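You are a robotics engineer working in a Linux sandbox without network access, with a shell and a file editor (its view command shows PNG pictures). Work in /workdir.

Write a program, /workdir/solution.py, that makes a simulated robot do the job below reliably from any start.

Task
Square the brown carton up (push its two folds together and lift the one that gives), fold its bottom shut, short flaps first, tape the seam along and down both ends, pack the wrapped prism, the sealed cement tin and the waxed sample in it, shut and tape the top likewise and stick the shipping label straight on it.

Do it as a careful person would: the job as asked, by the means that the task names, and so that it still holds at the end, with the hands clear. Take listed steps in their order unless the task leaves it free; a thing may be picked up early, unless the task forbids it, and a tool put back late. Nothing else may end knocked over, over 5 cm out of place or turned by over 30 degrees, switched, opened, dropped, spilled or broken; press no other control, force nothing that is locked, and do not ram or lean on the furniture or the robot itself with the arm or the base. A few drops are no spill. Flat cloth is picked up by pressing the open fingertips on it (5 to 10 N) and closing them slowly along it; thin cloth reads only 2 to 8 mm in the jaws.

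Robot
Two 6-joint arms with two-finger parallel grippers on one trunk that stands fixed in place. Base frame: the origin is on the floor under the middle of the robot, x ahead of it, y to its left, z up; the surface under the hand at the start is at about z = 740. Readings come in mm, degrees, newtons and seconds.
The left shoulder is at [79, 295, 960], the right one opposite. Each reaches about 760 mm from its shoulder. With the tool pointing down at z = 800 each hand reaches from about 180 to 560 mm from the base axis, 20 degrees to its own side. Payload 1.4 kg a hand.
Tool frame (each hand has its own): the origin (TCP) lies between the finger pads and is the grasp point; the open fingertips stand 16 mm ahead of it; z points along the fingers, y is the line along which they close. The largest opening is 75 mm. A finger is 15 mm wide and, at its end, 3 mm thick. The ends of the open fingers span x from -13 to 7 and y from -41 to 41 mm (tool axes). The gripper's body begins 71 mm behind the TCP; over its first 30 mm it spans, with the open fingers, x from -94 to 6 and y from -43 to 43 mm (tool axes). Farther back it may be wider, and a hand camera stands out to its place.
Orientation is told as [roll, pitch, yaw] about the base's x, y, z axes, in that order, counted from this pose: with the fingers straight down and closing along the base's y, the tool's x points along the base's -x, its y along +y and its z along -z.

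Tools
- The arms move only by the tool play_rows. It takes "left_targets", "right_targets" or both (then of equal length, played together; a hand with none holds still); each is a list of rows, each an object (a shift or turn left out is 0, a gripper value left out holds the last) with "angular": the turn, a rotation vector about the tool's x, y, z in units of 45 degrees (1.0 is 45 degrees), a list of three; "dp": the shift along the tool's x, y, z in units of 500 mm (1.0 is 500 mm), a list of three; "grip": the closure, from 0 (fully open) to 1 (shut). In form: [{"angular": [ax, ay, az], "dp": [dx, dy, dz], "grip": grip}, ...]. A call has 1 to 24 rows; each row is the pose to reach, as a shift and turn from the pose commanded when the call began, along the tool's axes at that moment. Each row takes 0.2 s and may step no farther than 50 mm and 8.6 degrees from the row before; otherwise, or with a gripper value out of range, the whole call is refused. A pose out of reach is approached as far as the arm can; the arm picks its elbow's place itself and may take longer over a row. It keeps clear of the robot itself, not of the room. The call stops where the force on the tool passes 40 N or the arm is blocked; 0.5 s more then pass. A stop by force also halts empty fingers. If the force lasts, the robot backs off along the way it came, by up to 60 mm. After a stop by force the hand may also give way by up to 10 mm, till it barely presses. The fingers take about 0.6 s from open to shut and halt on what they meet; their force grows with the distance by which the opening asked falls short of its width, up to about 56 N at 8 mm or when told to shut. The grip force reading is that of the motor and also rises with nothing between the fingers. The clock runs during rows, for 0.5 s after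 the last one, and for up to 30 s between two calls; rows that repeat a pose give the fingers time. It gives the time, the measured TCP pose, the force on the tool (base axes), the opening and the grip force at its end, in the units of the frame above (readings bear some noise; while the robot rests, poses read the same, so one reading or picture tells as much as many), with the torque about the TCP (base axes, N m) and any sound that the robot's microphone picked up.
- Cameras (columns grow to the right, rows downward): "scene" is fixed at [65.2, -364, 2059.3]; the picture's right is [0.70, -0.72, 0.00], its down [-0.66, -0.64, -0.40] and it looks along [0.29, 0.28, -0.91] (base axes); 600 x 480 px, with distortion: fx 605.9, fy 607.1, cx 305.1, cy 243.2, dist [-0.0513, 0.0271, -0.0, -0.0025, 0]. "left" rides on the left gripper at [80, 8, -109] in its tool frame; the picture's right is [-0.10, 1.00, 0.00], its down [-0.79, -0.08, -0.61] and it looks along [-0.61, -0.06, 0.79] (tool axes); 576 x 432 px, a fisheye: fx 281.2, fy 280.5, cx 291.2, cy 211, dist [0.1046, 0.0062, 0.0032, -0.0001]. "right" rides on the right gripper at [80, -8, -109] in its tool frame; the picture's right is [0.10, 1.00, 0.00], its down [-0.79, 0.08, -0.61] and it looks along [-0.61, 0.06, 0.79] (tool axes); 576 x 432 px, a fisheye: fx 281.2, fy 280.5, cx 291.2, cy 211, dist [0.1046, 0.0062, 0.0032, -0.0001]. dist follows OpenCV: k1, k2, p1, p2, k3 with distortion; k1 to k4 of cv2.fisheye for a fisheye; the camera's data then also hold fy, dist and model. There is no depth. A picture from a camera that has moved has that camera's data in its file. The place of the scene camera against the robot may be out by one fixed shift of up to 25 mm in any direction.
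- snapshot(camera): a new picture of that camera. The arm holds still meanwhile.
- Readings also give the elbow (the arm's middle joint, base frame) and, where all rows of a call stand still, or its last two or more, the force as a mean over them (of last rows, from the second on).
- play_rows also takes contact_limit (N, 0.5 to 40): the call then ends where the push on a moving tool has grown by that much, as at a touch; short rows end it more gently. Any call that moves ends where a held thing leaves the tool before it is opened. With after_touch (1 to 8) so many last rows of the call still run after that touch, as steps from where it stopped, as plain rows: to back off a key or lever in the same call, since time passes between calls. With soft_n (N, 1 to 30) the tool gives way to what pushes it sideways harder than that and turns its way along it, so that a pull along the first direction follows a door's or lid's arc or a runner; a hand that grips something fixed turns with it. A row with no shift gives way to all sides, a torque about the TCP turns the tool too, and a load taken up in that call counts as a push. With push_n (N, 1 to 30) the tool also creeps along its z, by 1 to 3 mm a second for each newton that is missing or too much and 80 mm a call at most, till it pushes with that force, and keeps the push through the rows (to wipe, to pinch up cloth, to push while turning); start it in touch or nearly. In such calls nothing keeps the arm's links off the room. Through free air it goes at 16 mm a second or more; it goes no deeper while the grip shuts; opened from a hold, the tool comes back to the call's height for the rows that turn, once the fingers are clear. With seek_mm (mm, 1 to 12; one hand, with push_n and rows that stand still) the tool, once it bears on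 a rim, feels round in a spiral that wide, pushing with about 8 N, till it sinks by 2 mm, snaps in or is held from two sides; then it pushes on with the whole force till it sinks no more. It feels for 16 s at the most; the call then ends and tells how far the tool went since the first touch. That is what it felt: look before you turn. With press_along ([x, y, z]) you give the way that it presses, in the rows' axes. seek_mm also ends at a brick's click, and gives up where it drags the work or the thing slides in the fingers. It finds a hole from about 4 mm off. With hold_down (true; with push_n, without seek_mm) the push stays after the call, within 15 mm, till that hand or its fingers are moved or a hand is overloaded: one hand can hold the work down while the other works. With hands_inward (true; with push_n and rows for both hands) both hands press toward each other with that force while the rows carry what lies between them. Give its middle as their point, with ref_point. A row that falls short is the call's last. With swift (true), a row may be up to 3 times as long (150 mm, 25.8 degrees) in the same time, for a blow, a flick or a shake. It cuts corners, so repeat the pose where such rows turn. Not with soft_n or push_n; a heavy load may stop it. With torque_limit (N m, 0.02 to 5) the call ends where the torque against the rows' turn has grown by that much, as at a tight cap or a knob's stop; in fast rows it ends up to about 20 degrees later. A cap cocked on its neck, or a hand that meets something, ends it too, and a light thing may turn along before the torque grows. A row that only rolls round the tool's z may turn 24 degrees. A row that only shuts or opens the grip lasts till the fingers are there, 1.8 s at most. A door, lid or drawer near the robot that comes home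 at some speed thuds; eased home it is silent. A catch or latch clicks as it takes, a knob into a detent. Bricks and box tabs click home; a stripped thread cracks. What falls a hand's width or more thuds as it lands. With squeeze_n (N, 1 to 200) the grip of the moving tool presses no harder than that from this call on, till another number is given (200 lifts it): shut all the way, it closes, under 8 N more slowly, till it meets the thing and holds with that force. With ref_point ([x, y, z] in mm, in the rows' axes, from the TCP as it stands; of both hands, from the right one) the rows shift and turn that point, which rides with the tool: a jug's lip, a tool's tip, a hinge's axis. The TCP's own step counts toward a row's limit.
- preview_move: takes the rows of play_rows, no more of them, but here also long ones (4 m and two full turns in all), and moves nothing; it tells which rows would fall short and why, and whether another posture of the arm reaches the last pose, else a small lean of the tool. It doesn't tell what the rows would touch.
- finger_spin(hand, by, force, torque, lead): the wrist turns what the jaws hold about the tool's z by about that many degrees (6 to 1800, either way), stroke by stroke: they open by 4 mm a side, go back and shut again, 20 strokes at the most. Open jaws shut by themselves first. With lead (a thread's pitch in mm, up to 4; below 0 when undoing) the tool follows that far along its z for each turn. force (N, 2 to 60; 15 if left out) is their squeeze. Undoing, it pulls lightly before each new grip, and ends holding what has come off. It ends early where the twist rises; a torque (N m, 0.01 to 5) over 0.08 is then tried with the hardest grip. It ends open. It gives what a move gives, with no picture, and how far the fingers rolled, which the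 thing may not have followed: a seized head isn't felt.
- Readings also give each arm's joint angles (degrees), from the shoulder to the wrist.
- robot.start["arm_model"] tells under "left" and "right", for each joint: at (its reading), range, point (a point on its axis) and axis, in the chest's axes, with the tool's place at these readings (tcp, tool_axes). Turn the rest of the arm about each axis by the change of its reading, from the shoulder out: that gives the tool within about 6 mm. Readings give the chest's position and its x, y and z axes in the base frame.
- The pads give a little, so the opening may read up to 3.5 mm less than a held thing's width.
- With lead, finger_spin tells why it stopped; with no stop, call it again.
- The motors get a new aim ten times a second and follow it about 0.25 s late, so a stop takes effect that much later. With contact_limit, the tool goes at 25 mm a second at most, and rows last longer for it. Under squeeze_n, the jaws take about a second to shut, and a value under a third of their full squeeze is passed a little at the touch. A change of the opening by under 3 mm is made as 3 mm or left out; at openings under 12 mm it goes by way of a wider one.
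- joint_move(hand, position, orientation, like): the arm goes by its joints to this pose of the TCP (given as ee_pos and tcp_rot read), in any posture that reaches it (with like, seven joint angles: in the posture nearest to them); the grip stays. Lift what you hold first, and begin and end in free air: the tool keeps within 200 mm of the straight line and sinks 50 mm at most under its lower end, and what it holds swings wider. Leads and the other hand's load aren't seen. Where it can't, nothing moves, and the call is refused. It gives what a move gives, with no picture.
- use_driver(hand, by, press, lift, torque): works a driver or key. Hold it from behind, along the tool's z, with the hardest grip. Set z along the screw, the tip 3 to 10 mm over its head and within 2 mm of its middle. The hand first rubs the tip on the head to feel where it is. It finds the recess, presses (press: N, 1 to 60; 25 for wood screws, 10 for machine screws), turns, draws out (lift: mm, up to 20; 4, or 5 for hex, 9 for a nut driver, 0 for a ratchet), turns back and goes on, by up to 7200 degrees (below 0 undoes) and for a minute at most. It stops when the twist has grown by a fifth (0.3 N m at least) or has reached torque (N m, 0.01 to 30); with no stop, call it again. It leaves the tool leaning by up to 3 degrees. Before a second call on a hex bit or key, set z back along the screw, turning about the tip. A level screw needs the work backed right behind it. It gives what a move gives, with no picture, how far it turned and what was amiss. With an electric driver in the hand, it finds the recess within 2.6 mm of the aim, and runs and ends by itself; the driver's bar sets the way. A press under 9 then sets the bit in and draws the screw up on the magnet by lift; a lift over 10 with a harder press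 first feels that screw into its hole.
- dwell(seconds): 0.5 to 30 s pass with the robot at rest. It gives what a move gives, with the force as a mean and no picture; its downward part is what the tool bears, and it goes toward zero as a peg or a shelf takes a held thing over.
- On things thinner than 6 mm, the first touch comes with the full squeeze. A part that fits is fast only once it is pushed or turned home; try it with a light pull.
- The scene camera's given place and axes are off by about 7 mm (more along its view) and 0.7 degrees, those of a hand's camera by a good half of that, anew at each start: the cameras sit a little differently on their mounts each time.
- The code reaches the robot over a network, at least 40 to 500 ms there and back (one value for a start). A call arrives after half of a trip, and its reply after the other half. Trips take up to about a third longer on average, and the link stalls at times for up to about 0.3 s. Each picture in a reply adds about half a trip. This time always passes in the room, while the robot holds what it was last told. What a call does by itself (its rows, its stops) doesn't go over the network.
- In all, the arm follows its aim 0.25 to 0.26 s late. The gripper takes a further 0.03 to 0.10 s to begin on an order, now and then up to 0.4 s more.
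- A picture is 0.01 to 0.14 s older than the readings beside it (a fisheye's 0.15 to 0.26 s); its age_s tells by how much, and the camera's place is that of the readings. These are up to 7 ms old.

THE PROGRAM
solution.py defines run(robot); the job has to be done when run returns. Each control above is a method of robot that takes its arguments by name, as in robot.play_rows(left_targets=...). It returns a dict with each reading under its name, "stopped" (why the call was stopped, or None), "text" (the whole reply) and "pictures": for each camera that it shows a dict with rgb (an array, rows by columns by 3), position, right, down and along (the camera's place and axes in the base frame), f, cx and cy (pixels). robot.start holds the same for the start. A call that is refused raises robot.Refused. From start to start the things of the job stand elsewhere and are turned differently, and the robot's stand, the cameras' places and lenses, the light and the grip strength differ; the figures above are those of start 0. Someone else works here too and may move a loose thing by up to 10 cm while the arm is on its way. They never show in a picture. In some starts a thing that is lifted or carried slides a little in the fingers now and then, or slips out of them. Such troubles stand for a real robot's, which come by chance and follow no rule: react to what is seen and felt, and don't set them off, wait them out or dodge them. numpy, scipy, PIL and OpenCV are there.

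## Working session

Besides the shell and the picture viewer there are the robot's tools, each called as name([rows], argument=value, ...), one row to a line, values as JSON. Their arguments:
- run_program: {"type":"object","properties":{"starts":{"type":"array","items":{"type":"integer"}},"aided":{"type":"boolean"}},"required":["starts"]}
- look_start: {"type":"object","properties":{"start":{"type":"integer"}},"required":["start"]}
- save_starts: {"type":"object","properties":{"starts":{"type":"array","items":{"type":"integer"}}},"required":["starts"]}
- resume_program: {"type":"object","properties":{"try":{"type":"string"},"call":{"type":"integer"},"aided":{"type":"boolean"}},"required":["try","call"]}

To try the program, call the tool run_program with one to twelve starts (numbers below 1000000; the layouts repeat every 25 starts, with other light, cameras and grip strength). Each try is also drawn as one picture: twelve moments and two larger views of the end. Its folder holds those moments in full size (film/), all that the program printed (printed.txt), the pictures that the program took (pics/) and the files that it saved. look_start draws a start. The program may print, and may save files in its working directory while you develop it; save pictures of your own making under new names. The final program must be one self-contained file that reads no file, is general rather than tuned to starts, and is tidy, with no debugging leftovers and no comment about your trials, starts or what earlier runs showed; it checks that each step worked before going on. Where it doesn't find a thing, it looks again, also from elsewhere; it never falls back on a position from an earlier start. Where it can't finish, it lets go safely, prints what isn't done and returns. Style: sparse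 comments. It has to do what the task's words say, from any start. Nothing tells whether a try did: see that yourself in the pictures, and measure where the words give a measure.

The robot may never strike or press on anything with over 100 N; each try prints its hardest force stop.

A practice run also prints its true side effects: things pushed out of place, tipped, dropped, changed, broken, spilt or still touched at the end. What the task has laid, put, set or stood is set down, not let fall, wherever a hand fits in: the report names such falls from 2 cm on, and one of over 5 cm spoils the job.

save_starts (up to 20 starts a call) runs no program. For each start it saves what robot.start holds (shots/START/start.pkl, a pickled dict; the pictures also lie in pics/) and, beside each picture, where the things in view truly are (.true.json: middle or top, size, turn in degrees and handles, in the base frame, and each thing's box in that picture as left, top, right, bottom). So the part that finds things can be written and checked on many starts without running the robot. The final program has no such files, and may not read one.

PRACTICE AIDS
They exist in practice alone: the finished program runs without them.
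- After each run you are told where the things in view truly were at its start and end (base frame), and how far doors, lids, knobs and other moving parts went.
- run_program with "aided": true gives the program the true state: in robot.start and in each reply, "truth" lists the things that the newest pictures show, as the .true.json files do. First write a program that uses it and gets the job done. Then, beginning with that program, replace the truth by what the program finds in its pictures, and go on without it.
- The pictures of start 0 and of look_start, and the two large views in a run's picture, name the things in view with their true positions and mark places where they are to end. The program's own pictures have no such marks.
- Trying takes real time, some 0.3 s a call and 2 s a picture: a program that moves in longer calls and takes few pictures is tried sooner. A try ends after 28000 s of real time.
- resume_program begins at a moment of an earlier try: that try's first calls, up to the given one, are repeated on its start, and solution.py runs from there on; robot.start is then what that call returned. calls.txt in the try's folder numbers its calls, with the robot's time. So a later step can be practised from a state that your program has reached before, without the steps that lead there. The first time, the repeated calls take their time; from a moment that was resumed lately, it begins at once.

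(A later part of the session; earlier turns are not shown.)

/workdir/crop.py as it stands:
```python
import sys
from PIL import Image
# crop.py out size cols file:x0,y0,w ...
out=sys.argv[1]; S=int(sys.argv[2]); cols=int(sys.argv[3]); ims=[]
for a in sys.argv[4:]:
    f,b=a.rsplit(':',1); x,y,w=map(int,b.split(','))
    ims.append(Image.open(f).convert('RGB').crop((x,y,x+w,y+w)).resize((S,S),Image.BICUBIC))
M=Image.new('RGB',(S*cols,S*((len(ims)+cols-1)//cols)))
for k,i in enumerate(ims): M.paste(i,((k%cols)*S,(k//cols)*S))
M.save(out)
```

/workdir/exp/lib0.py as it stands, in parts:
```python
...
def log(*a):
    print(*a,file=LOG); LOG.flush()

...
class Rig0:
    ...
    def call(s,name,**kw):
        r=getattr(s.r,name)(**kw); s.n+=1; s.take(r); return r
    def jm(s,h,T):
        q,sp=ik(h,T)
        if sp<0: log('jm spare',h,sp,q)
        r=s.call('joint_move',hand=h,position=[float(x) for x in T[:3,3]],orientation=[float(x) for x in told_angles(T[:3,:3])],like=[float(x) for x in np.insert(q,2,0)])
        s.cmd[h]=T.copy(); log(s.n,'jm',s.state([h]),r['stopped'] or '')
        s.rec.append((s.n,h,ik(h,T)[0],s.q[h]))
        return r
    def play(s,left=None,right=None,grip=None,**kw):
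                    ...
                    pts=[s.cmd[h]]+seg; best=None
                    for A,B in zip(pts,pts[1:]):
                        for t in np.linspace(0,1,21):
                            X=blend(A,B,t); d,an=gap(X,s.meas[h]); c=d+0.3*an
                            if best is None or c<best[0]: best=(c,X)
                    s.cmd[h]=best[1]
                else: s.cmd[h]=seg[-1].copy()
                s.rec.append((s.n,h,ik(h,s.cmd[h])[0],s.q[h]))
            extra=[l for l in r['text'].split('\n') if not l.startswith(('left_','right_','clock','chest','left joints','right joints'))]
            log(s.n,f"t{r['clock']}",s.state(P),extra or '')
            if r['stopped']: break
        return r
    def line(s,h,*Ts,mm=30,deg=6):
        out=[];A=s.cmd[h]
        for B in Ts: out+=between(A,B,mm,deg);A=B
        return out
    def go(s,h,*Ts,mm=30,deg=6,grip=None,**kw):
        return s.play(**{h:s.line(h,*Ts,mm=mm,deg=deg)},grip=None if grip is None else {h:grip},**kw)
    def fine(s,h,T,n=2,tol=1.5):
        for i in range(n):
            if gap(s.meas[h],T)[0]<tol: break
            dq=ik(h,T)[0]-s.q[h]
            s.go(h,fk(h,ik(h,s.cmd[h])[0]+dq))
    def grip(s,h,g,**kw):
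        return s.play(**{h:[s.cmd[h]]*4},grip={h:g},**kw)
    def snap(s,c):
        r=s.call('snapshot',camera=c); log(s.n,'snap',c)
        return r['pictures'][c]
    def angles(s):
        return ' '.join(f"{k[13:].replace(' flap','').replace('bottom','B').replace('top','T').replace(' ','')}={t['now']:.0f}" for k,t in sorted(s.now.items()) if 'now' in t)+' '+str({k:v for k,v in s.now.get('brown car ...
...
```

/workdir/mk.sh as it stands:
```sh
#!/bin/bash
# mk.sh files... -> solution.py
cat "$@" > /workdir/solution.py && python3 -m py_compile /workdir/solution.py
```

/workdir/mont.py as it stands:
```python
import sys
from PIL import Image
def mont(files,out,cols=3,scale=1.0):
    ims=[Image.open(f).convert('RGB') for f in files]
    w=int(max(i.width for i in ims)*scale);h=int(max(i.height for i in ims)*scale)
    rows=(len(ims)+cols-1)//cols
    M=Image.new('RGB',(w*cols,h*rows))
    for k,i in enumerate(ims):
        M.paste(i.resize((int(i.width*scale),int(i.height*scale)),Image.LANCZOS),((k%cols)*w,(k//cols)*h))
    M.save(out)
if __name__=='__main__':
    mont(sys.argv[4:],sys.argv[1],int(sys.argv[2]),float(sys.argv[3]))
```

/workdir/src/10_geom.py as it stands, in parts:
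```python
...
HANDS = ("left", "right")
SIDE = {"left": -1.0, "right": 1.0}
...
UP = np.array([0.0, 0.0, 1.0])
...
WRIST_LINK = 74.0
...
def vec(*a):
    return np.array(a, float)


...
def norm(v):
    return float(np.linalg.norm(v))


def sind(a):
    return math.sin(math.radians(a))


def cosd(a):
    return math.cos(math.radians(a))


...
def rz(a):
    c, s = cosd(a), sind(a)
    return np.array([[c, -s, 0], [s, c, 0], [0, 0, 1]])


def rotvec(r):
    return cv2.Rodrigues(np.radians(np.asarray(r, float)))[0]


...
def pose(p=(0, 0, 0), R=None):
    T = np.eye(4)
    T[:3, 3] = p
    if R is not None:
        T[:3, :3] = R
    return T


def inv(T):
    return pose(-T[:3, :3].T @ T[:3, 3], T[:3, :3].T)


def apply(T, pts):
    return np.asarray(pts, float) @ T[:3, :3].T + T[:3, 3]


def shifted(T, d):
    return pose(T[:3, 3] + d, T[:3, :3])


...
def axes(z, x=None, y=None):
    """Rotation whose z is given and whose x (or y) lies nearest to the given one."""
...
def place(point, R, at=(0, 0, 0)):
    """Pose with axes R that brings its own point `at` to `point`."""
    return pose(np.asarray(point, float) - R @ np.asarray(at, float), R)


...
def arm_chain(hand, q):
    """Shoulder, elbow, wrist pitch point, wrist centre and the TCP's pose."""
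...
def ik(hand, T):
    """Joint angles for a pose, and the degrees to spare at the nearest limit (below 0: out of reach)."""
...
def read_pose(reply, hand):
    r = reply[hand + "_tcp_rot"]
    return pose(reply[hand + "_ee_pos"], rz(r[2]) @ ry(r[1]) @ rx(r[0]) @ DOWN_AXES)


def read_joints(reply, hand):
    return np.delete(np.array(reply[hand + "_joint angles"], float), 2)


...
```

View /workdir/v/a.png

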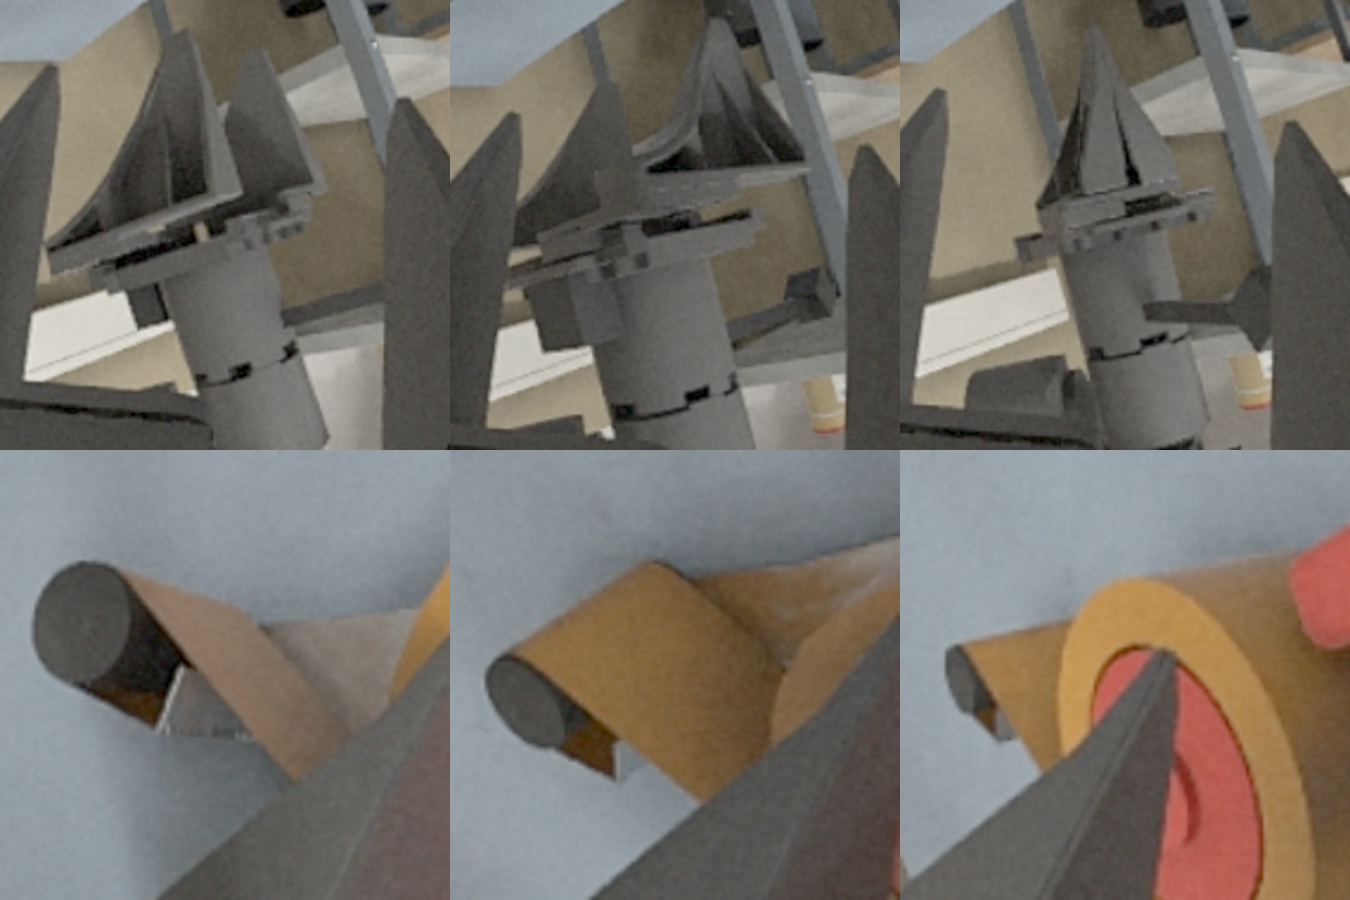

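```bash
cd /workdir; cat > src/20_cam.py <<'E'


class View:
    """One picture with its camera."""

    def __init__(self, pic):
        self.rgb = np.ascontiguousarray(pic["rgb"])
        R = np.column_stack([pic["right"], pic["down"], pic["along"]])
        self.told = pose(pic["position"], Rotation.from_matrix(R).as_matrix())
        self.T = self.told.copy()
        self.f = vec(pic["f"], pic.get("fy", pic["f"]))
        self.c = vec(pic["cx"], pic["cy"])
        self.k = np.zeros(5)
        self.k[:len(pic.get("dist", []))] = pic.get("dist", [])
        self.fisheye = pic.get("model") == "fisheye"
        self.h, self.w = self.rgb.shape[:2]

    def project(self, pts, T=None):
        T = self.T if T is None else T
        p = (np.asarray(pts, float) - T[:3, 3]) @ T[:3, :3]
        x, y, z = p[..., 0], p[..., 1], p[..., 2]
        k = self.k
        if self.fisheye:
            r = np.hypot(x, y) + 1e-9
            t = np.arctan2(r, z)
            t2 = t * t
            s = t * (1 + t2 * (k[0] + t2 * (k[1] + t2 * (k[2] + t2 * k[3])))) / r
            return np.stack([x * s, y * s], -1) * self.f + self.c
        z = np.maximum(z, 1.0)
        x, y = x / z, y / z
        r2 = np.minimum(x * x + y * y, 2.0)
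        s = 1 + r2 * (k[0] + r2 * (k[1] + r2 * k[4]))
        u = x * s + 2 * k[2] * x * y + k[3] * (r2 + 2 * x * x)
        v = y * s + k[2] * (r2 + 2 * y * y) + 2 * k[3] * x * y
        return np.stack([u, v], -1) * self.f + self.c

    def rays(self, px):
        d = ((np.asarray(px, float) - self.c) / self.f).reshape(-1, 1, 2)
        if self.fisheye:
            d = d[:, 0]
            r = np.hypot(d[:, 0], d[:, 1]) + 1e-9
            t, k = r.copy(), self.k
            for _ in range(12):
                t2 = t * t
                t = 0.5 * t + 0.5 * r / (1 + t2 * (k[0] + t2 * (k[1] + t2 * (k[2] + t2 * k[3]))))
            v = np.column_stack([d * (np.sin(t) / r)[:, None], np.cos(t)])
        else:
            v = np.column_stack([cv2.undistortPoints(d, np.eye(3), self.k)[:, 0], np.ones(len(d))])
            v /= np.linalg.norm(v, axis=1)[:, None]
        return (v @ self.T[:3, :3].T).reshape(np.shape(px)[:-1] + (3,))

    def on_level(self, px, z):
        v, o = self.rays(px), self.T[:3, 3]
        return o + v * ((z - o[2]) / np.minimum(v[..., 2], -1e-3))[..., None]

    def inside(self, px, margin=0):
        px = np.asarray(px)
        return ((px[..., 0] >= margin) & (px[..., 0] <= self.w - 1 - margin)
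                & (px[..., 1] >= margin) & (px[..., 1] <= self.h - 1 - margin))

    def sample(self, px, image=None):
        px = np.asarray(px, np.float32)
        flat = px.reshape(-1, px.shape[-2], 2)
        image = self.rgb if image is None else image
        out = cv2.remap(image, flat, None, cv2.INTER_LINEAR)
        return out.reshape(px.shape[:-1] + image.shape[2:])
E
cat > dev.py <<'E'
import pickle,json,glob,os
exec(open('/workdir/src/10_geom.py').read()); exec(open('/workdir/src/20_cam.py').read())
from PIL import Image
np.set_printoptions(precision=1,suppress=True,linewidth=200)
def load_view(png):
    d=json.load(open(png[:-4]+'.json')); d['rgb']=np.array(Image.open(png).convert('RGB')); return View(d)
def start_truth(s):
    T={}
    for c in ['scene','left','right']:
        for t in json.load(open(f'/workdir/shots/{s}/pics/000_{c}.true.json'))['things']: T[t['name']]=t
    return T
def tile(ims,cols,out):
    h=max(i.shape[0] for i in ims); w=max(i.shape[1] for i in ims)
    M=np.zeros((h*((len(ims)+cols-1)//cols),w*cols,3),np.uint8)
    for k,i in enumerate(ims): M[(k//cols)*h:(k//cols)*h+i.shape[0],(k%cols)*w:(k%cols)*w+i.shape[1]]=i
    Image.fromarray(M).save(out)
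E
python3 - <<'E'
exec(open('/workdir/dev.py').read())
ims=[]
for s in range(25):
    v=load_view(f'shots/{s}/pics/000_scene.png')
    X,Y=np.meshgrid(np.arange(950,50,-4.),np.arange(550,-850,-4.),indexing='ij')
    im=v.sample(v.project(np.stack([X,Y,0*X+745],-1))).copy()
    P=lambda x,y:(int((550-y)/4),int((950-x)/4))
    for y in (300,-300): cv2.circle(im,P(60,y),490//4,(0,255,0),1)
    cv2.drawMarker(im,P(400,0),(255,255,0),0,8)
    cv2.putText(im,str(s),(4,16),0,0.6,(255,0,255),2)
    ims.append(im)
tile(ims,5,'v/a.png')
E
```

```text
(no output)
```

View /workdir/v/a.png

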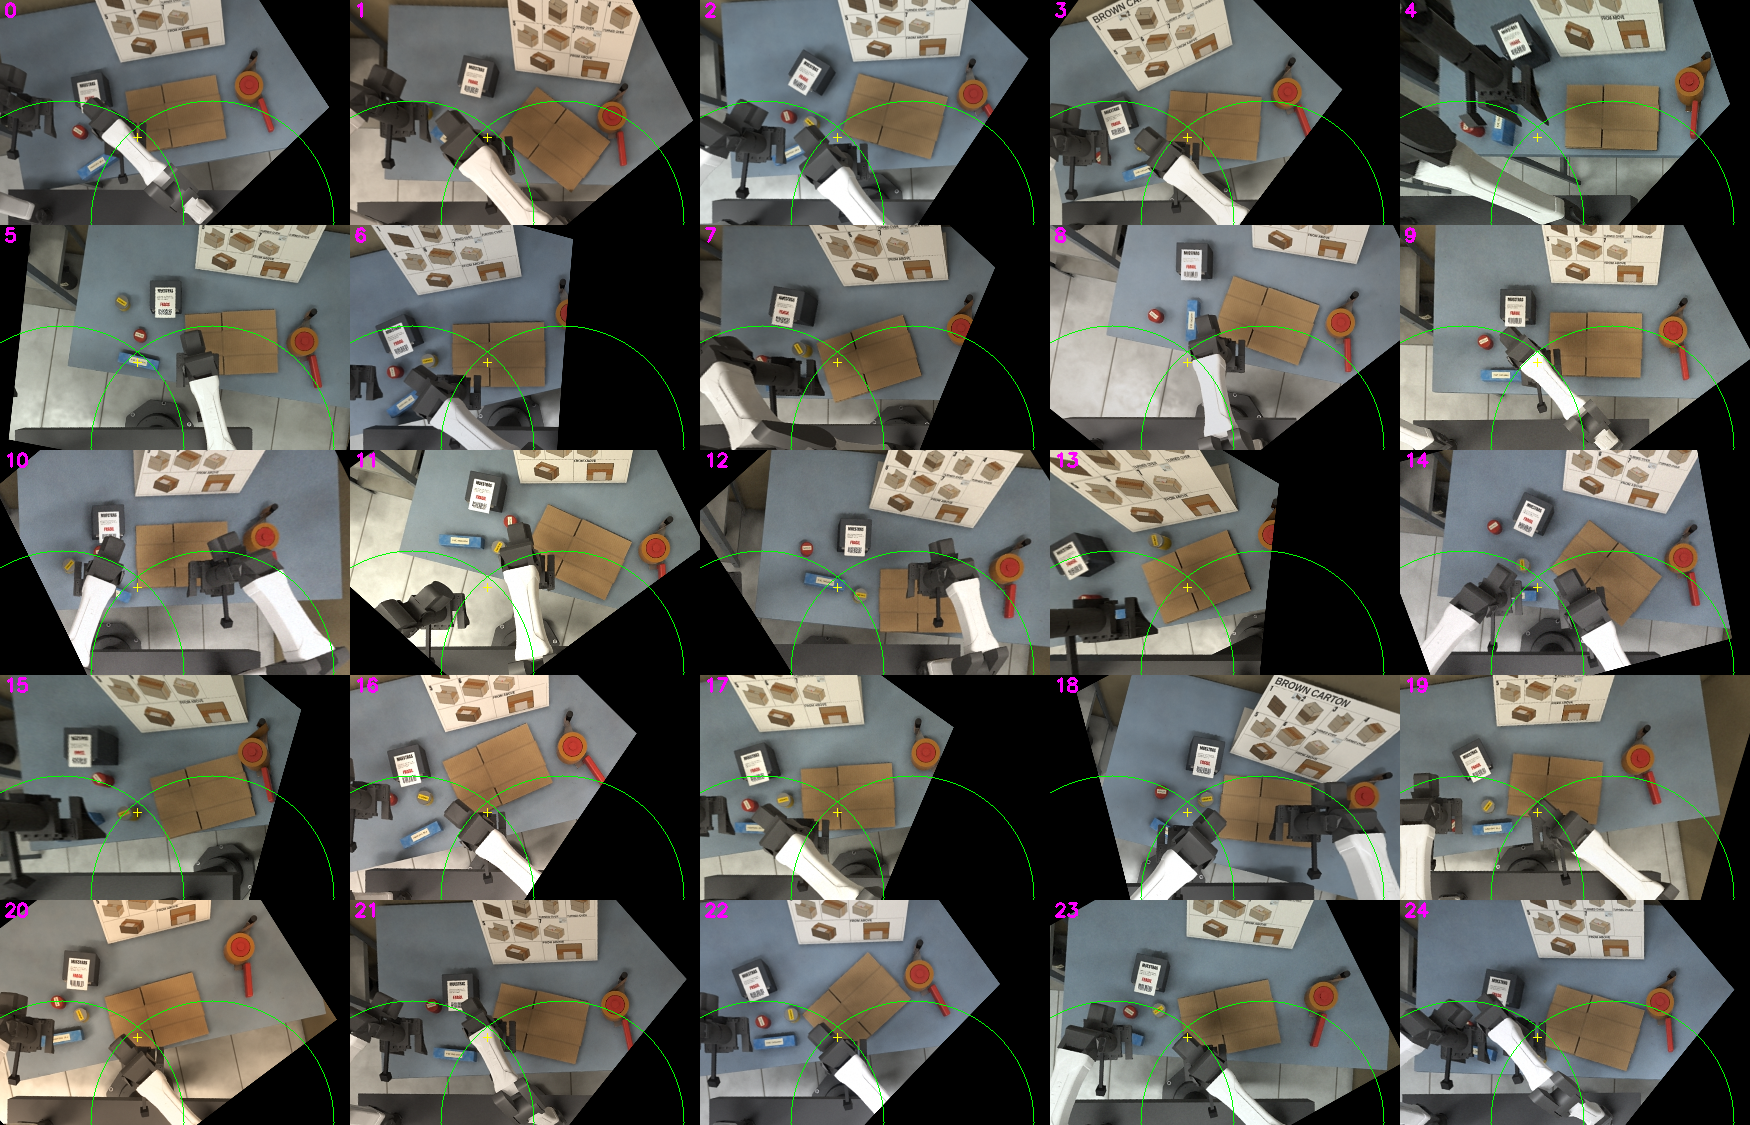

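```bash
cd /workdir
cat > exp/e2.py <<'E'
TIP=vec(-3,0,16)
def cframe(t):
    u=vec(cosd(t['yaw']),sind(t['yaw']),0)
    return pose([t['centre'][0],t['centre'][1],740],np.column_stack([u,np.cross(UP,u),UP]))
def run(robot):
    g=Rig0(robot)
    C=cframe(g.truth['brown carton']); u,v=C[:3,0],C[:3,1]
    W=lambda *p: apply(C,p)
    RL=axes(u*sind(35)-UP*cosd(35),x=-v)
    RR=axes(-u*sind(20)-UP*cosd(20),x=-u)
    L=lambda *p: place(W(*p),RL,TIP)
    R=lambda *p: place(W(*p),RR,vec(7,0,16))
    g.jm('right',R(280,0,100)); g.jm('left',L(-125,0,100)); g.grip('left',1)
    g.go('left',L(-125,0,20)); g.fine('left',L(-125,0,20)); 
    g.go('left',shifted(g.cmd['left'],[0,0,-24]),mm=8)
    g.go('right',R(278,0,20)); g.fine('right',R(278,0,20))
    g.go('right',shifted(g.cmd['right'],[0,0,-22]),mm=8)
    g.snap('right'); g.snap('left')
    g.play(left=g.line('left',shifted(g.cmd['left'],u*25),mm=5),right=g.line('right',shifted(g.cmd['right'],-u*35),mm=5))
    g.snap('scene'); log(g.angles())
    def arc(a0,a1,r=135):
        return [R(110+r*cosd(a),0,r*sind(a)-3) for a in np.arange(a0,a1+0.1,3)]
    g.play(right=arc(3,21)); g.snap('scene'); log(g.angles())
    g.play(right=arc(24,51)); g.snap('scene'); log(g.angles())
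    g.play(right=arc(54,96)); g.snap('scene'); log(g.angles())
    g.go('right',R(200,0,170),mm=15); g.snap('scene'); log(g.angles())
    g.call('dwell',seconds=5); g.snap('scene'); log(g.angles())
E
./mk.sh src/10_geom.py exp/lib0.py exp/e2.py
cat > show.sh <<'E'
#!/bin/bash
# show.sh [cols] [scale] : montage of the latest run's pictures + log
R=$(ls -d /workdir/runs/* | sort -V | tail -1); echo $R
cut -c1-${W:-230} $R/log.txt | tail -${N:-60}
F=$(ls $R/pics/*.png | grep -v /000_ | grep "${G:-png}" | tail -${K:-12})
[ -n "$F" ] && python3 /workdir/mont.py /workdir/v/a.png ${1:-4} ${2:-0.7} $F
E
chmod +x show.sh
```

```text
(no output)
```

run_program(starts=[0], aided=true)

```text
start 0: the program ran to its end; ended at 36 s after 25 calls; force stops 1, the hardest at 42 N; side effects: none; picture: runs/005_start0/film.png
truly, at the start (base frame, mm): brown carton middle [457.0, -84.0, 742.0], turned -80.0 degrees; wrapped prism middle [268.0, 143.0, 760.0], turned -57.0 degrees; brown carton inside top [414.0, -92.0, 818.0], turned -80.0 degrees; sealed cement tin middle [394.0, 126.0, 760.0], turned 29.0 degrees; waxed sample middle [397.0, 215.0, 760.0], turned 58.0 degrees; shipping label middle [517.0, 155.0, 815.0], turned -80.0 degrees; brown carton left bottom flap middle [368.0, -64.0, 748.0], turned to 0.0 degrees (shut 90.0, open 0.0); brown carton front bottom flap middle [370.0, -99.0, 742.0], turned to 0.0 degrees (shut 90.0, open 0.0); brown carton left wall middle [451.0, -49.0, 748.0], turned to 2.0 degrees (shut 90.0, open 0.0); label feeder middle [542.0, 160.0, 777.0], turned -80.0 degrees; brown carton back bottom flap middle [396.0, -247.0, 751.0], turned to 0.0 degrees (shut 90.0, open 0.0); brown carton left top flap middle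 [535.0, -35.0, 748.0], turned to 0.0 degrees (shut 90.0, open 0.0); brown carton back wall middle [484.0, -232.0, 751.0], turned to 178.0 degrees (shut 90.0, open 0.0); brown carton front top flap middle [545.0, -68.0, 742.0], turned to 0.0 degrees (shut 90.0, open 0.0); brown carton back top flap middle [571.0, -216.0, 751.0], turned to 0.0 degrees (shut 90.0, open 0.0)
truly, at the end (base frame, mm): brown carton middle [457.0, -84.0, 742.0], turned -80.0 degrees; wrapped prism middle [268.0, 143.0, 760.0], turned -57.0 degrees; brown carton inside top [414.0, -92.0, 818.0], turned -80.0 degrees; sealed cement tin middle [394.0, 126.0, 760.0], turned 29.0 degrees; waxed sample middle [397.0, 215.0, 760.0], turned 58.0 degrees; shipping label middle [517.0, 155.0, 815.0], turned -80.0 degrees; brown carton left wall middle [451.0, -49.0, 748.0], turned to 2.0 degrees (shut 90.0, open 0.0); brown carton left bottom flap middle [368.0, -64.0, 748.0], turned to 0.0 degrees (shut 90.0, open 0.0); brown carton left top flap middle [535.0, -35.0, 748.0], turned to 0.0 degrees (shut 90.0, open 0.0); brown carton front bottom flap middle [370.0, -99.0, 742.0], turned to 0.0 degrees (shut 90.0, open 0.0); brown carton front top flap middle [545.0, -68.0, 742.0], turned to 0.0 degrees (shut 90.0, open 0.0); label feeder middle [542.0, 160.0, 777.0], turned -80.0 degrees; brown carton back wall middle [484.0, -232.0, 751.0], turned to 178.0 degrees (shut 90.0, open 0.0); brown carton back bottom flap middle [396.0, -247.0, 751.0], turned to 0.0 degrees (shut 90.0, open 0.0); brown carton back top flap middle [571.0, -216.0, 751.0], turned to 0.0 degrees (shut 90.0, open 0.0); red tape gun middle [551.0, -449.0, 769.0], turned 11.0 degrees
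truly, parts that move: brown carton left bottom flap turns from 90 (shut) to 0 (open) degrees: 0 at the start, 0 to 0 on the way, 0 at the end; brown carton front bottom flap turns from 90 (shut) to 0 (open) degrees: 0 at the start, 0 to 0 on the way, 0 at the end; brown carton left wall turns from 90 (shut) to 0 (open) degrees: 2 at the start, 2 to 2 on the way, 2 at the end; brown carton back bottom flap turns from 90 (shut) to 0 (open) degrees: 0 at the start, 0 to 0 on the way, 0 at the end; brown carton left top flap turns from 90 (shut) to 0 (open) degrees: 0 at the start, 0 to 0 on the way, 0 at the end; brown carton back wall turns from 90 (shut) to 0 (open) degrees: 178 at the start, 178 to 178 on the way, 178 at the end; brown carton front top flap turns from 90 (shut) to 0 (open) degrees: 0 at the start, 0 to 0 on the way, 0 at the end; brown carton back top flap turns from 90 (shut) to 0 (open) degrees: 0 at the start, 0 to 0 on the way, 0 at the end
```

```bash
cd /workdir; ./show.sh
```

```text
/workdir/runs/005_start0
1 jm r p[ 505.6 -386.6  850.9] e[ -2.1 -15.   -1.7] F[-4.2  1.5 -0.4] o75.0 g0.0 
2 jm l p[421.2  61.9 847.3] e[-9.5 14.3 -5.8] F[-0.1 -0.1  0.5] o75.0 g0.0 
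3 t4.7 l p[432.   51.3 853.3] e[1.3 3.7 0.2] F[ 0.9 -0.5  0.4] o0.0 g35.9 
4 t6.0 l p[431.2  50.7 789.1] e[ 0.5  3.1 16. ] F[-2.1  2.6  4.4] o0.0 g35.6 
5 t7.2 l p[432.6  47.6 789.8] e[ 2.9  2.8 32.5] F[-7.   6.5 16.1] o0.0 g35.9 
6 t8.1 l p[432.4  47.3 789.3] e[ 6.1  2.5 48.9] F[-10.8   8.4  23.5] o0.0 g36.2 
7 t9.7 l p[434.   43.8 798.1] e[ 7.7 -1.  57.7] F[-0.2  0.6  1.6] o0.0 g0.1 ['stops so far: 1, the hardest at 42 N', 'stopped in row 3 (left hand): the force on the tool passed its limit at 42 N (the readings are from after the st
8 t11.0 r p[ 505.6 -375.4  792.4] e[-1.8 -5.8 19.8] F[-1.5  0.4  3.3] o74.8 g0.0 ['stops so far: 1, the hardest at 42 N']
9 t11.9 r p[ 511.  -371.3  786.4] e[ 3.1 -7.2 33.8] F[-5.4 -0.3  8.4] o74.8 g0.1 ['stops so far: 1, the hardest at 42 N']
10 t12.8 r p[ 510.9 -371.2  785.7] e[ 7.8 -9.  47.1] F[-4.8 -0.5 11.3] o74.8 g0.0 ['stops so far: 1, the hardest at 42 N']
11 t14.1 r p[ 518.8 -366.5  783.3] e[15.7 -4.3 66.7] F[-8.9 -1.1 18.1] o74.8 g0.0 ['stops so far: 1, the hardest at 42 N']
12 snap right
13 snap left
14 t17.1 l p[433.1  27.2 794.4] e[ 2.5  7.  54. ] F[-2.6  1.7  1. ] o0.0 g0.1 | r p[ 529.8 -351.8  779.7] e[ 32.8 -24.1  63.1] F[-1.  -5.3 20. ] o75.0 g0.0 ['stops so far: 1, the hardest at 42 N']
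15 snap scene
backT=0 backwall=178 frontB=0 leftB=0 leftT=0 leftwall=2 rightB=-0 rightT=-0 rightwall=2 {'centre': [457.0, -84.0, 742.0], 'yaw': -80.0, 'tilt': 0}
16 t19.5 r p[ 503.7 -336.6  784.6] e[  3.6  -8.3 -13.4] F[ 4.2 -1.2 -0.6] o75.0 g0.1 ['stops so far: 1, the hardest at 42 N']
17 snap scene
backB=0 backT=0 backwall=178 leftB=0 leftT=0 leftwall=2 rightB=-0 rightT=-0 rightwall=2 {'centre': [457.0, -84.0, 742.0], 'yaw': -80.0, 'tilt': 0}
18 t22.6 r p[ 495.8 -297.5  840.7] e[  2.9  -9.6 -13.9] F[ 3.2 -1.6 -0.7] o75.0 g0.1 ['stops so far: 1, the hardest at 42 N']
19 snap scene
backB=0 backT=0 backwall=178 frontB=0 leftB=0 leftT=0 leftwall=2 rightB=-0 rightT=-0 rightwall=2 {'centre': [457.0, -84.0, 742.0], 'yaw': -80.0, 'tilt': 0}
20 t26.5 r p[ 469.6 -199.7  870.7] e[ -6.1  -9.4 -13.2] F[ 2.9  0.2 -0.2] o75.0 g0.1 ['stops so far: 1, the hardest at 42 N']
21 snap scene
backB=0 backT=0 backwall=178 frontB=0 frontT=0 leftB=0 leftT=0 leftwall=2 rightB=-0 rightwall=2 {'centre': [457.0, -84.0, 742.0], 'yaw': -80.0, 'tilt': 0}
22 t29.1 r p[ 494.8 -292.6  925.3] e[1.  0.2 2.7] F[-3.7  2.  -1.6] o75.0 g0.1 ['stops so far: 1, the hardest at 42 N']
23 snap scene
backwall=178 frontB=0 frontT=0 leftB=0 leftT=0 leftwall=2 rightB=-0 rightT=-0 rightwall=2 {'centre': [457.0, -84.0, 742.0], 'yaw': -80.0, 'tilt': 0}
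25 snap scene
backwall=178 frontB=0 frontT=0 leftB=0 leftT=0 leftwall=2 rightB=-0 rightT=-0 rightwall=2 {'centre': [457.0, -84.0, 742.0], 'yaw': -80.0, 'tilt': 0}
```

View /workdir/v/a.png

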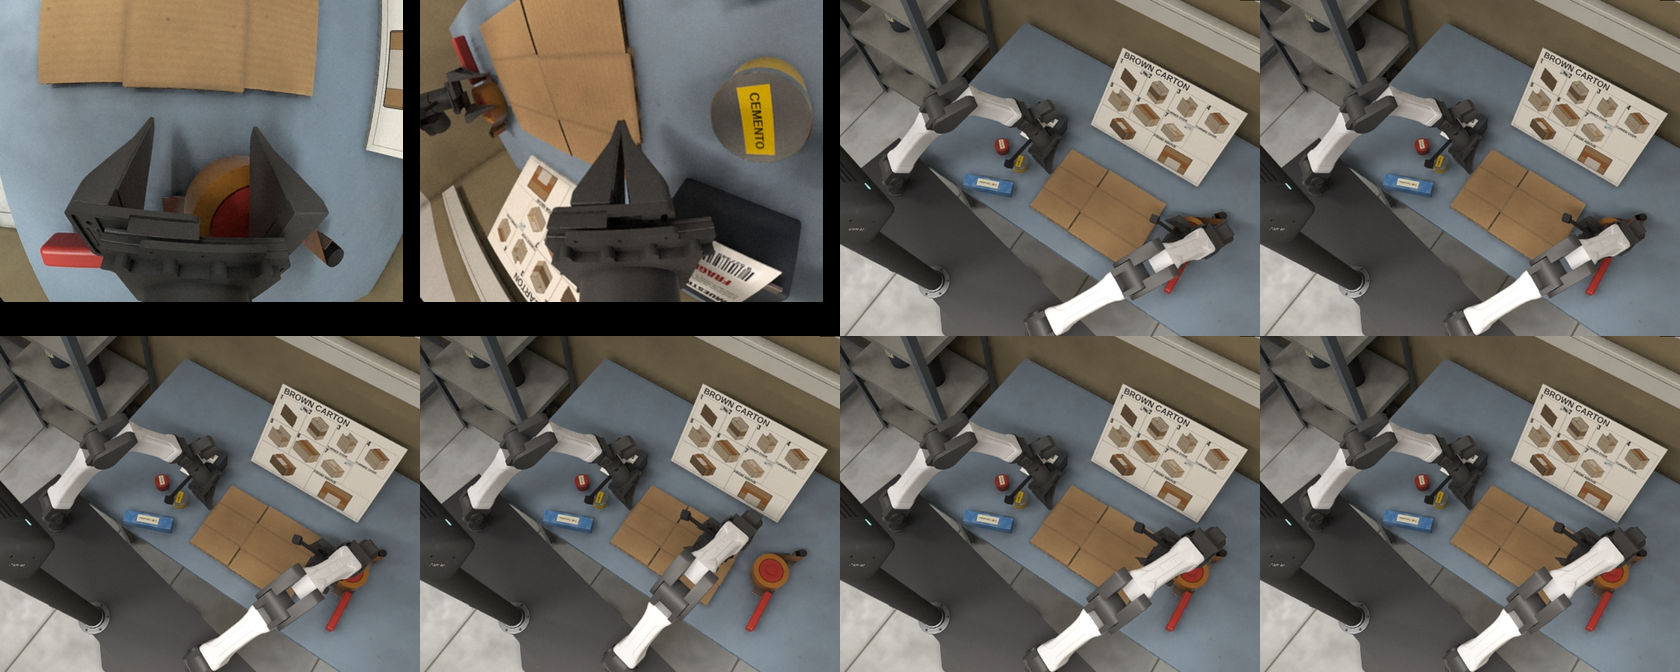

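```bash
cd /workdir; python3 - <<'E'
exec(open('/workdir/dev.py').read())
v=load_view('runs/004_start0/pics/019_right.png')
v.T=pose([80,-8,-109],Rotation.from_matrix(np.column_stack([[0.10,1,0],[-0.79,0.08,-0.61],[-0.61,0.06,0.79]])).as_matrix())
for n,a,b in [('tip',(217,169),(365,182)),('outer base',(94,301),(468,303)),('inner base',(163,304),(420,307)),('rail',(150,362),(412,360))]:
    r=least_squares(lambda p:np.r_[v.project(p*[1,-1,1])-a,v.project(p)-b],[0,40,-30]); print(n,r.x,r.fun)
d=pickle.load(open('shots/0/start.pkl','rb'))
for h in HANDS:
    print((inv(read_pose(d,h))@View(d['pictures'][h]).T).round(3).tolist())
E
cat > src/30_space.py <<'E'


# Finger cross-sections in tool axes: z, x from, x to, thickness.
FINGER = [(16, -11, 5, 3), (6, -14, 7, 5), (-6, -19, 7, 9), (-20, -28, 8, 14), (-33, -41, 9, 19),
          (-45, -58, 10, 23), (-55, -80, 11, 27), (-66, -80, 11, 27)]
TIP = vec(-3, 0, 16)
CAMERA_AT = {h: vec(80, -8 * SIDE[h], -109) for h in HANDS}


def hand_balls(hand, opening):
    """Balls (x, y, z, radius) that cover a gripper, in tool axes."""
    balls = []
    for z, x0, x1, thick in FINGER:
        for side in (-1, 1):
            for x in np.linspace(x0, x1, 2 + int((x1 - x0) / 25)):
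                balls.append((x, side * opening / 2, z, 0))
                balls.append((x, side * (opening / 2 + thick * (1 if x > -50 else 0.5)), z, 0))
    balls += [(x, y, -76, 7) for x in (-87, -65, -44, -22, -1) for y in (-38, -13, 13, 38)]
    balls += [(-80, y, -95, 13) for y in (-12, 12)]
    balls += [(-44, 0, z, 31) for z in (-105, -125, -145, -166, -180)]
    balls += [(x, CAMERA_AT[hand][1], -120, 8) for x in (-5, 15, 35, 55)]
    balls.append((*(CAMERA_AT[hand] + vec(6, 0, -8)), 20))
    return np.array(balls, float)


def arm_balls(hand, q):
    """Balls that cover the wrist and the links, in the base frame."""
    shoulder, elbow, pitch, wrist, _ = arm_chain(hand, q)
    across = rz(SIDE[hand] * q[0])[:, 1]
    ahead = (wrist - pitch) / WRIST_LINK
    over = np.cross(ahead, across)
    balls = [(*(wrist + over * 45), 34), (*(wrist + over * 65), 32), (*(wrist + over * 45 - ahead * 35), 34)]
    balls += [(*(pitch + across * s), 36) for s in (-14, 14)]
    crook = elbow + ry_about(across, q[1] + q[2] - 90) @ UP * 60
    balls += [(*(crook + (pitch - crook) * t), 34) for t in np.linspace(0, 0.86, 7)]
    balls += [(*(shoulder + (elbow - shoulder) * t), 44) for t in (0.5, 0.75, 1.0)]
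    return np.array(balls)


def ry_about(axis, angle):
    return rotvec(axis * angle)


class Box:
    def __init__(self, T, low, high, name=""):
        low, high = np.asarray(low, float), np.asarray(high, float)
        self.R, self.mid, self.half = T[:3, :3], apply(T, (low + high) / 2), np.abs(high - low) / 2
        self.name = name

    def distance(self, pts):
        d = np.abs((pts - self.mid) @ self.R) - self.half
        return np.linalg.norm(np.maximum(d, 0), axis=-1) + np.minimum(d.max(-1), 0)


class Drum:
    def __init__(self, xy, radius, top, name=""):
        self.xy, self.radius, self.top, self.name = np.asarray(xy, float)[:2], radius, top, name

    def distance(self, pts):
        a = np.linalg.norm(pts[..., :2] - self.xy, axis=-1) - self.radius
        b = pts[..., 2] - self.top
        return np.hypot(np.maximum(a, 0), np.maximum(b, 0)) + np.minimum(np.maximum(a, b), 0)


class Balls:
    def __init__(self, balls, name=""):
        self.balls, self.name = balls, name

    def distance(self, pts):
        return (np.linalg.norm(pts[..., None, :] - self.balls[:, :3], axis=-1) - self.balls[:, 3]).min(-1)


def moved(T, balls):
    return np.column_stack([apply(T, balls[:, :3]), balls[:, 3]])


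def room(balls, things):
    return min([float((t.distance(balls[:, :3]) - balls[:, 3]).min()) for t in things] + [999.0])
E
cat >> exp/lib0.py <<'E'
def flat(t):
    return pose([t['centre'][0],t['centre'][1],740],rz(t['yaw']))
def truth_things(tr):
    out=[]
    for n,t in tr.items():
        if n in('sealed cement tin','waxed sample'): out.append(Drum(t['centre'],t['size'][0]/2,780,n))
        elif n in('wrapped prism','label feeder','red tape gun','carton leaflet','shipping label'):
            s=t['size']; out.append(Box(flat(t),[-s[0]/2,-s[1]/2,0],[s[0]/2,s[1]/2,t['foot_top_z'][1]-740],n))
    return out
def check(h,T,op,things):
    q,sp=ik(h,T); B=np.vstack([moved(T,hand_balls(h,op)),arm_balls(h,q)])
    return round(sp),{t.name[:9]:round(room(B,[t])) for t in things if room(B,[t])<30}
E
python3 - <<'E'
exec(open('/workdir/dev.py').read()); exec(open('/workdir/src/30_space.py').read())
ims=[]
for s in (4,13):
    d=pickle.load(open(f'shots/{s}/start.pkl','rb')); v=View(d['pictures']['scene']); im=cv2.resize(v.rgb,None,fx=1.3,fy=1.3)
    for h in HANDS:
        B=np.vstack([moved(read_pose(d,h),hand_balls(h,75)),arm_balls(h,read_joints(d,h))])
        for b in B:
            p=v.project(b[:3])*1.3; r=b[3]*v.f[0]*1.3/norm(b[:3]-v.T[:3,3])
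            cv2.circle(im,(int(p[0]),int(p[1])),int(r)+1,(0,255,0),1)
    ims.append(im[:450,:560])
tile(ims,2,'v/a.png')
E
```

```text
tip [ 4.1 40.5 21.5] [-0.   0.1  0.  -0.1]
outer base [ -5.9  72.3 -55.5] [ 1.6 -9.5  0.5 10.5]
inner base [ 14.3  36.4 -67.2] [ 0.7 -5.2  0.1  5.6]
rail [-21.1  49.  -69.9] [ 1.1 -6.7  0.5  7.2]
[[-0.097, -0.787, -0.609, 79.765], [0.995, -0.077, -0.058, 6.018], [-0.001, -0.612, 0.791, -108.986], [0.0, 0.0, 0.0, 1.0]]
[[0.099, -0.786, -0.61, 80.485], [0.995, 0.078, 0.061, -7.431], [-0.001, -0.613, 0.79, -108.234], [0.0, 0.0, 0.0, 1.0]]
```

View /workdir/v/a.png

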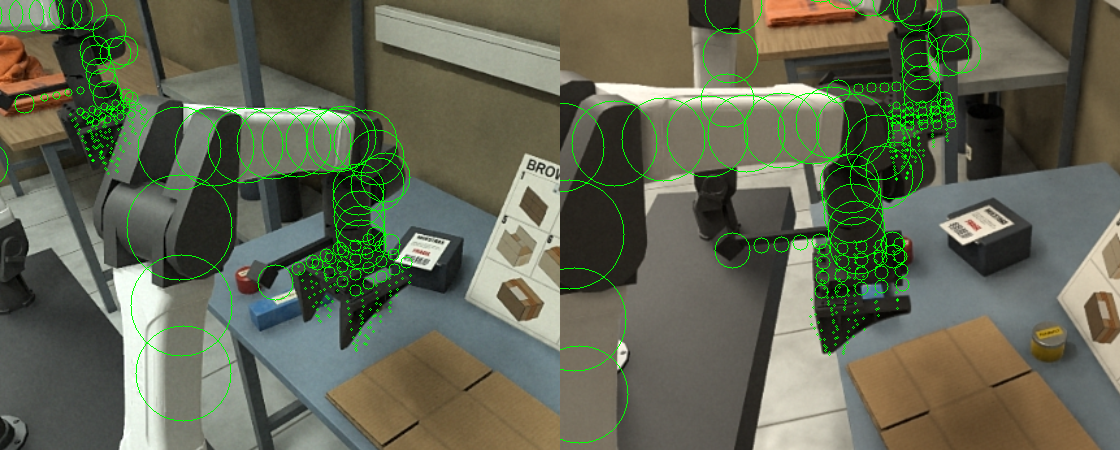

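```bash
cd /workdir; sed -i 's/(-45, -58, 10, 23), (-55, -80, 11, 27), (-66, -80, 11, 27)/(-45, -58, 11, 26), (-55, -80, 13, 33), (-66, -80, 14, 33)/; s/(-20, -28, 8, 14), (-33, -41, 9, 19)/(-20, -28, 8, 14), (-33, -41, 9, 20)/' src/30_space.py
sed -i "s/not l.startswith(('left_',/not l.startswith(('stops so','left_',/" exp/lib0.py
cat > exp/e2.py <<'E'
def run(robot):
    g=Rig0(robot); TH=truth_things(g.truth)
    C=flat(g.truth['brown carton']); u,v=C[:3,0],C[:3,1]
    W=lambda *p: apply(C,p)
    RL=axes(u*sind(30)-UP*cosd(30),x=-v)
    RR=axes(-u*sind(15)-UP*cosd(15),x=-u)
    L=lambda *p: place(W(*p),RL,TIP)
    R=lambda *p: place(W(*p),RR,vec(7,0,16))
    log(check('left',L(-125,0,0),0,TH),check('right',R(278,0,0),75,TH))
    g.jm('right',R(280,0,100)); g.jm('left',L(-125,0,100)); g.grip('left',1)
    g.go('left',L(-125,0,20)); g.fine('left',L(-125,0,20)); 
    g.go('left',shifted(g.cmd['left'],[0,0,-24]),mm=8)
    g.go('right',R(278,0,20)); g.fine('right',R(278,0,20))
    g.go('right',shifted(g.cmd['right'],[0,0,-22]),mm=8)
    g.play(left=g.line('left',shifted(g.cmd['left'],u*25),mm=5),right=g.line('right',shifted(g.cmd['right'],-u*35),mm=5))
    g.snap('right'); g.snap('left')
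    g.snap('scene'); log(g.angles())
    def arc(a0,a1,r=130):
        return [R(110+r*cosd(a),0,r*sind(a)-3) for a in np.arange(a0,a1+0.1,3)]
    g.play(right=arc(3,21)); g.snap('scene'); log(g.angles())
    g.play(right=arc(24,51)); g.snap('scene'); log(g.angles())
    g.play(right=arc(54,96)); g.snap('scene'); log(g.angles())
    g.go('right',R(200,0,170),mm=15); g.snap('scene'); log(g.angles())
    g.call('dwell',seconds=5); g.snap('scene'); log(g.angles())
E
./mk.sh src/[123]0*.py exp/lib0.py exp/e2.py
```

```text
(no output)
```

run_program(starts=[20], aided=true)

```text
start 20: the program ran to its end; ended at 32 s after 25 calls; force stops 0; side effects: ship carton is still touched; picture: runs/006_start20/film.png
truly, at the start (base frame, mm): brown carton middle [463.0, -23.0, 742.0], turned -74.0 degrees; wrapped prism middle [385.0, 274.0, 760.0], turned -79.0 degrees; brown carton inside top [420.0, -35.0, 818.0], turned -74.0 degrees; sealed cement tin middle [476.0, 202.0, 760.0], turned -155.0 degrees; waxed sample middle [526.0, 292.0, 760.0], turned -165.0 degrees; shipping label middle [624.0, 200.0, 815.0], turned -95.0 degrees; brown carton left bottom flap middle [371.0, -13.0, 748.0], turned to 0.0 degrees (shut 90.0, open 0.0); brown carton front bottom flap middle [377.0, -48.0, 742.0], turned to 0.0 degrees (shut 90.0, open 0.0); brown carton left wall middle [453.0, 11.0, 748.0], turned to 2.0 degrees (shut 90.0, open 0.0); brown carton back bottom flap middle [419.0, -191.0, 751.0], turned to 0.0 degrees (shut 90.0, open 0.0); brown carton back wall middle [505.0, -167.0, 751.0], turned to 178.0 degrees (shut 90.0, open 0.0); brown carton left top flap middle [534.0, 35.0, 748.0], turned to 0.0 degrees (shut 90.0, open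 0.0); brown carton front top flap middle [548.0, 2.0, 742.0], turned to 0.0 degrees (shut 90.0, open 0.0); label feeder middle [650.0, 198.0, 777.0], turned -95.0 degrees; brown carton back top flap middle [590.0, -142.0, 751.0], turned to 0.0 degrees (shut 90.0, open 0.0)
truly, at the end (base frame, mm): brown carton middle [459.0, -11.0, 742.0], turned -75.0 degrees; wrapped prism middle [385.0, 274.0, 760.0], turned -79.0 degrees; brown carton inside top [416.0, -23.0, 818.0], turned -75.0 degrees; sealed cement tin middle [476.0, 202.0, 760.0], turned -155.0 degrees; waxed sample middle [526.0, 292.0, 760.0], turned -165.0 degrees; shipping label middle [624.0, 200.0, 815.0], turned -95.0 degrees; brown carton left wall middle [450.0, 23.0, 748.0], turned to 2.0 degrees (shut 90.0, open 0.0); brown carton left top flap middle [532.0, 46.0, 748.0], turned to 0.0 degrees (shut 90.0, open 0.0); brown carton left bottom flap middle [368.0, 0.0, 748.0], turned to 0.0 degrees (shut 90.0, open 0.0); brown carton front top flap middle [545.0, 13.0, 742.0], turned to 0.0 degrees (shut 90.0, open 0.0); brown carton front bottom flap middle [374.0, -34.0, 742.0], turned to 0.0 degrees (shut 90.0, open 0.0); brown carton back wall middle [499.0, -155.0, 751.0], turned to 178.0 degrees (shut 90.0, open 0.0); brown carton back top flap middle [585.0, -132.0, 751.0], turned to 0.0 degrees (shut 90.0, open 0.0); brown carton back bottom flap middle [414.0, -179.0, 751.0], turned to 0.0 degrees (shut 90.0, open 0.0); label feeder middle [650.0, 198.0, 777.0], turned -95.0 degrees; red tape gun middle [709.0, -426.0, 769.0], turned 6.0 degrees
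truly, parts that move: brown carton left bottom flap turns from 90 (shut) to 0 (open) degrees: 0 at the start, 0 to 0 on the way, 0 at the end; brown carton front bottom flap turns from 90 (shut) to 0 (open) degrees: 0 at the start, 0 to 0 on the way, 0 at the end; brown carton left wall turns from 90 (shut) to 0 (open) degrees: 2 at the start, 2 to 2 on the way, 2 at the end; brown carton back bottom flap turns from 90 (shut) to 0 (open) degrees: 0 at the start, 0 to 0 on the way, 0 at the end; brown carton back wall turns from 90 (shut) to 0 (open) degrees: 178 at the start, 178 to 178 on the way, 178 at the end; brown carton left top flap turns from 90 (shut) to 0 (open) degrees: 0 at the start, 0 to 0 on the way, 0 at the end; brown carton front top flap turns from 90 (shut) to 0 (open) degrees: 0 at the start, 0 to 0 on the way, 0 at the end; brown carton back top flap turns from 90 (shut) to 0 (open) degrees: 0 at the start, 0 to 0 on the way, 0 at the end
```

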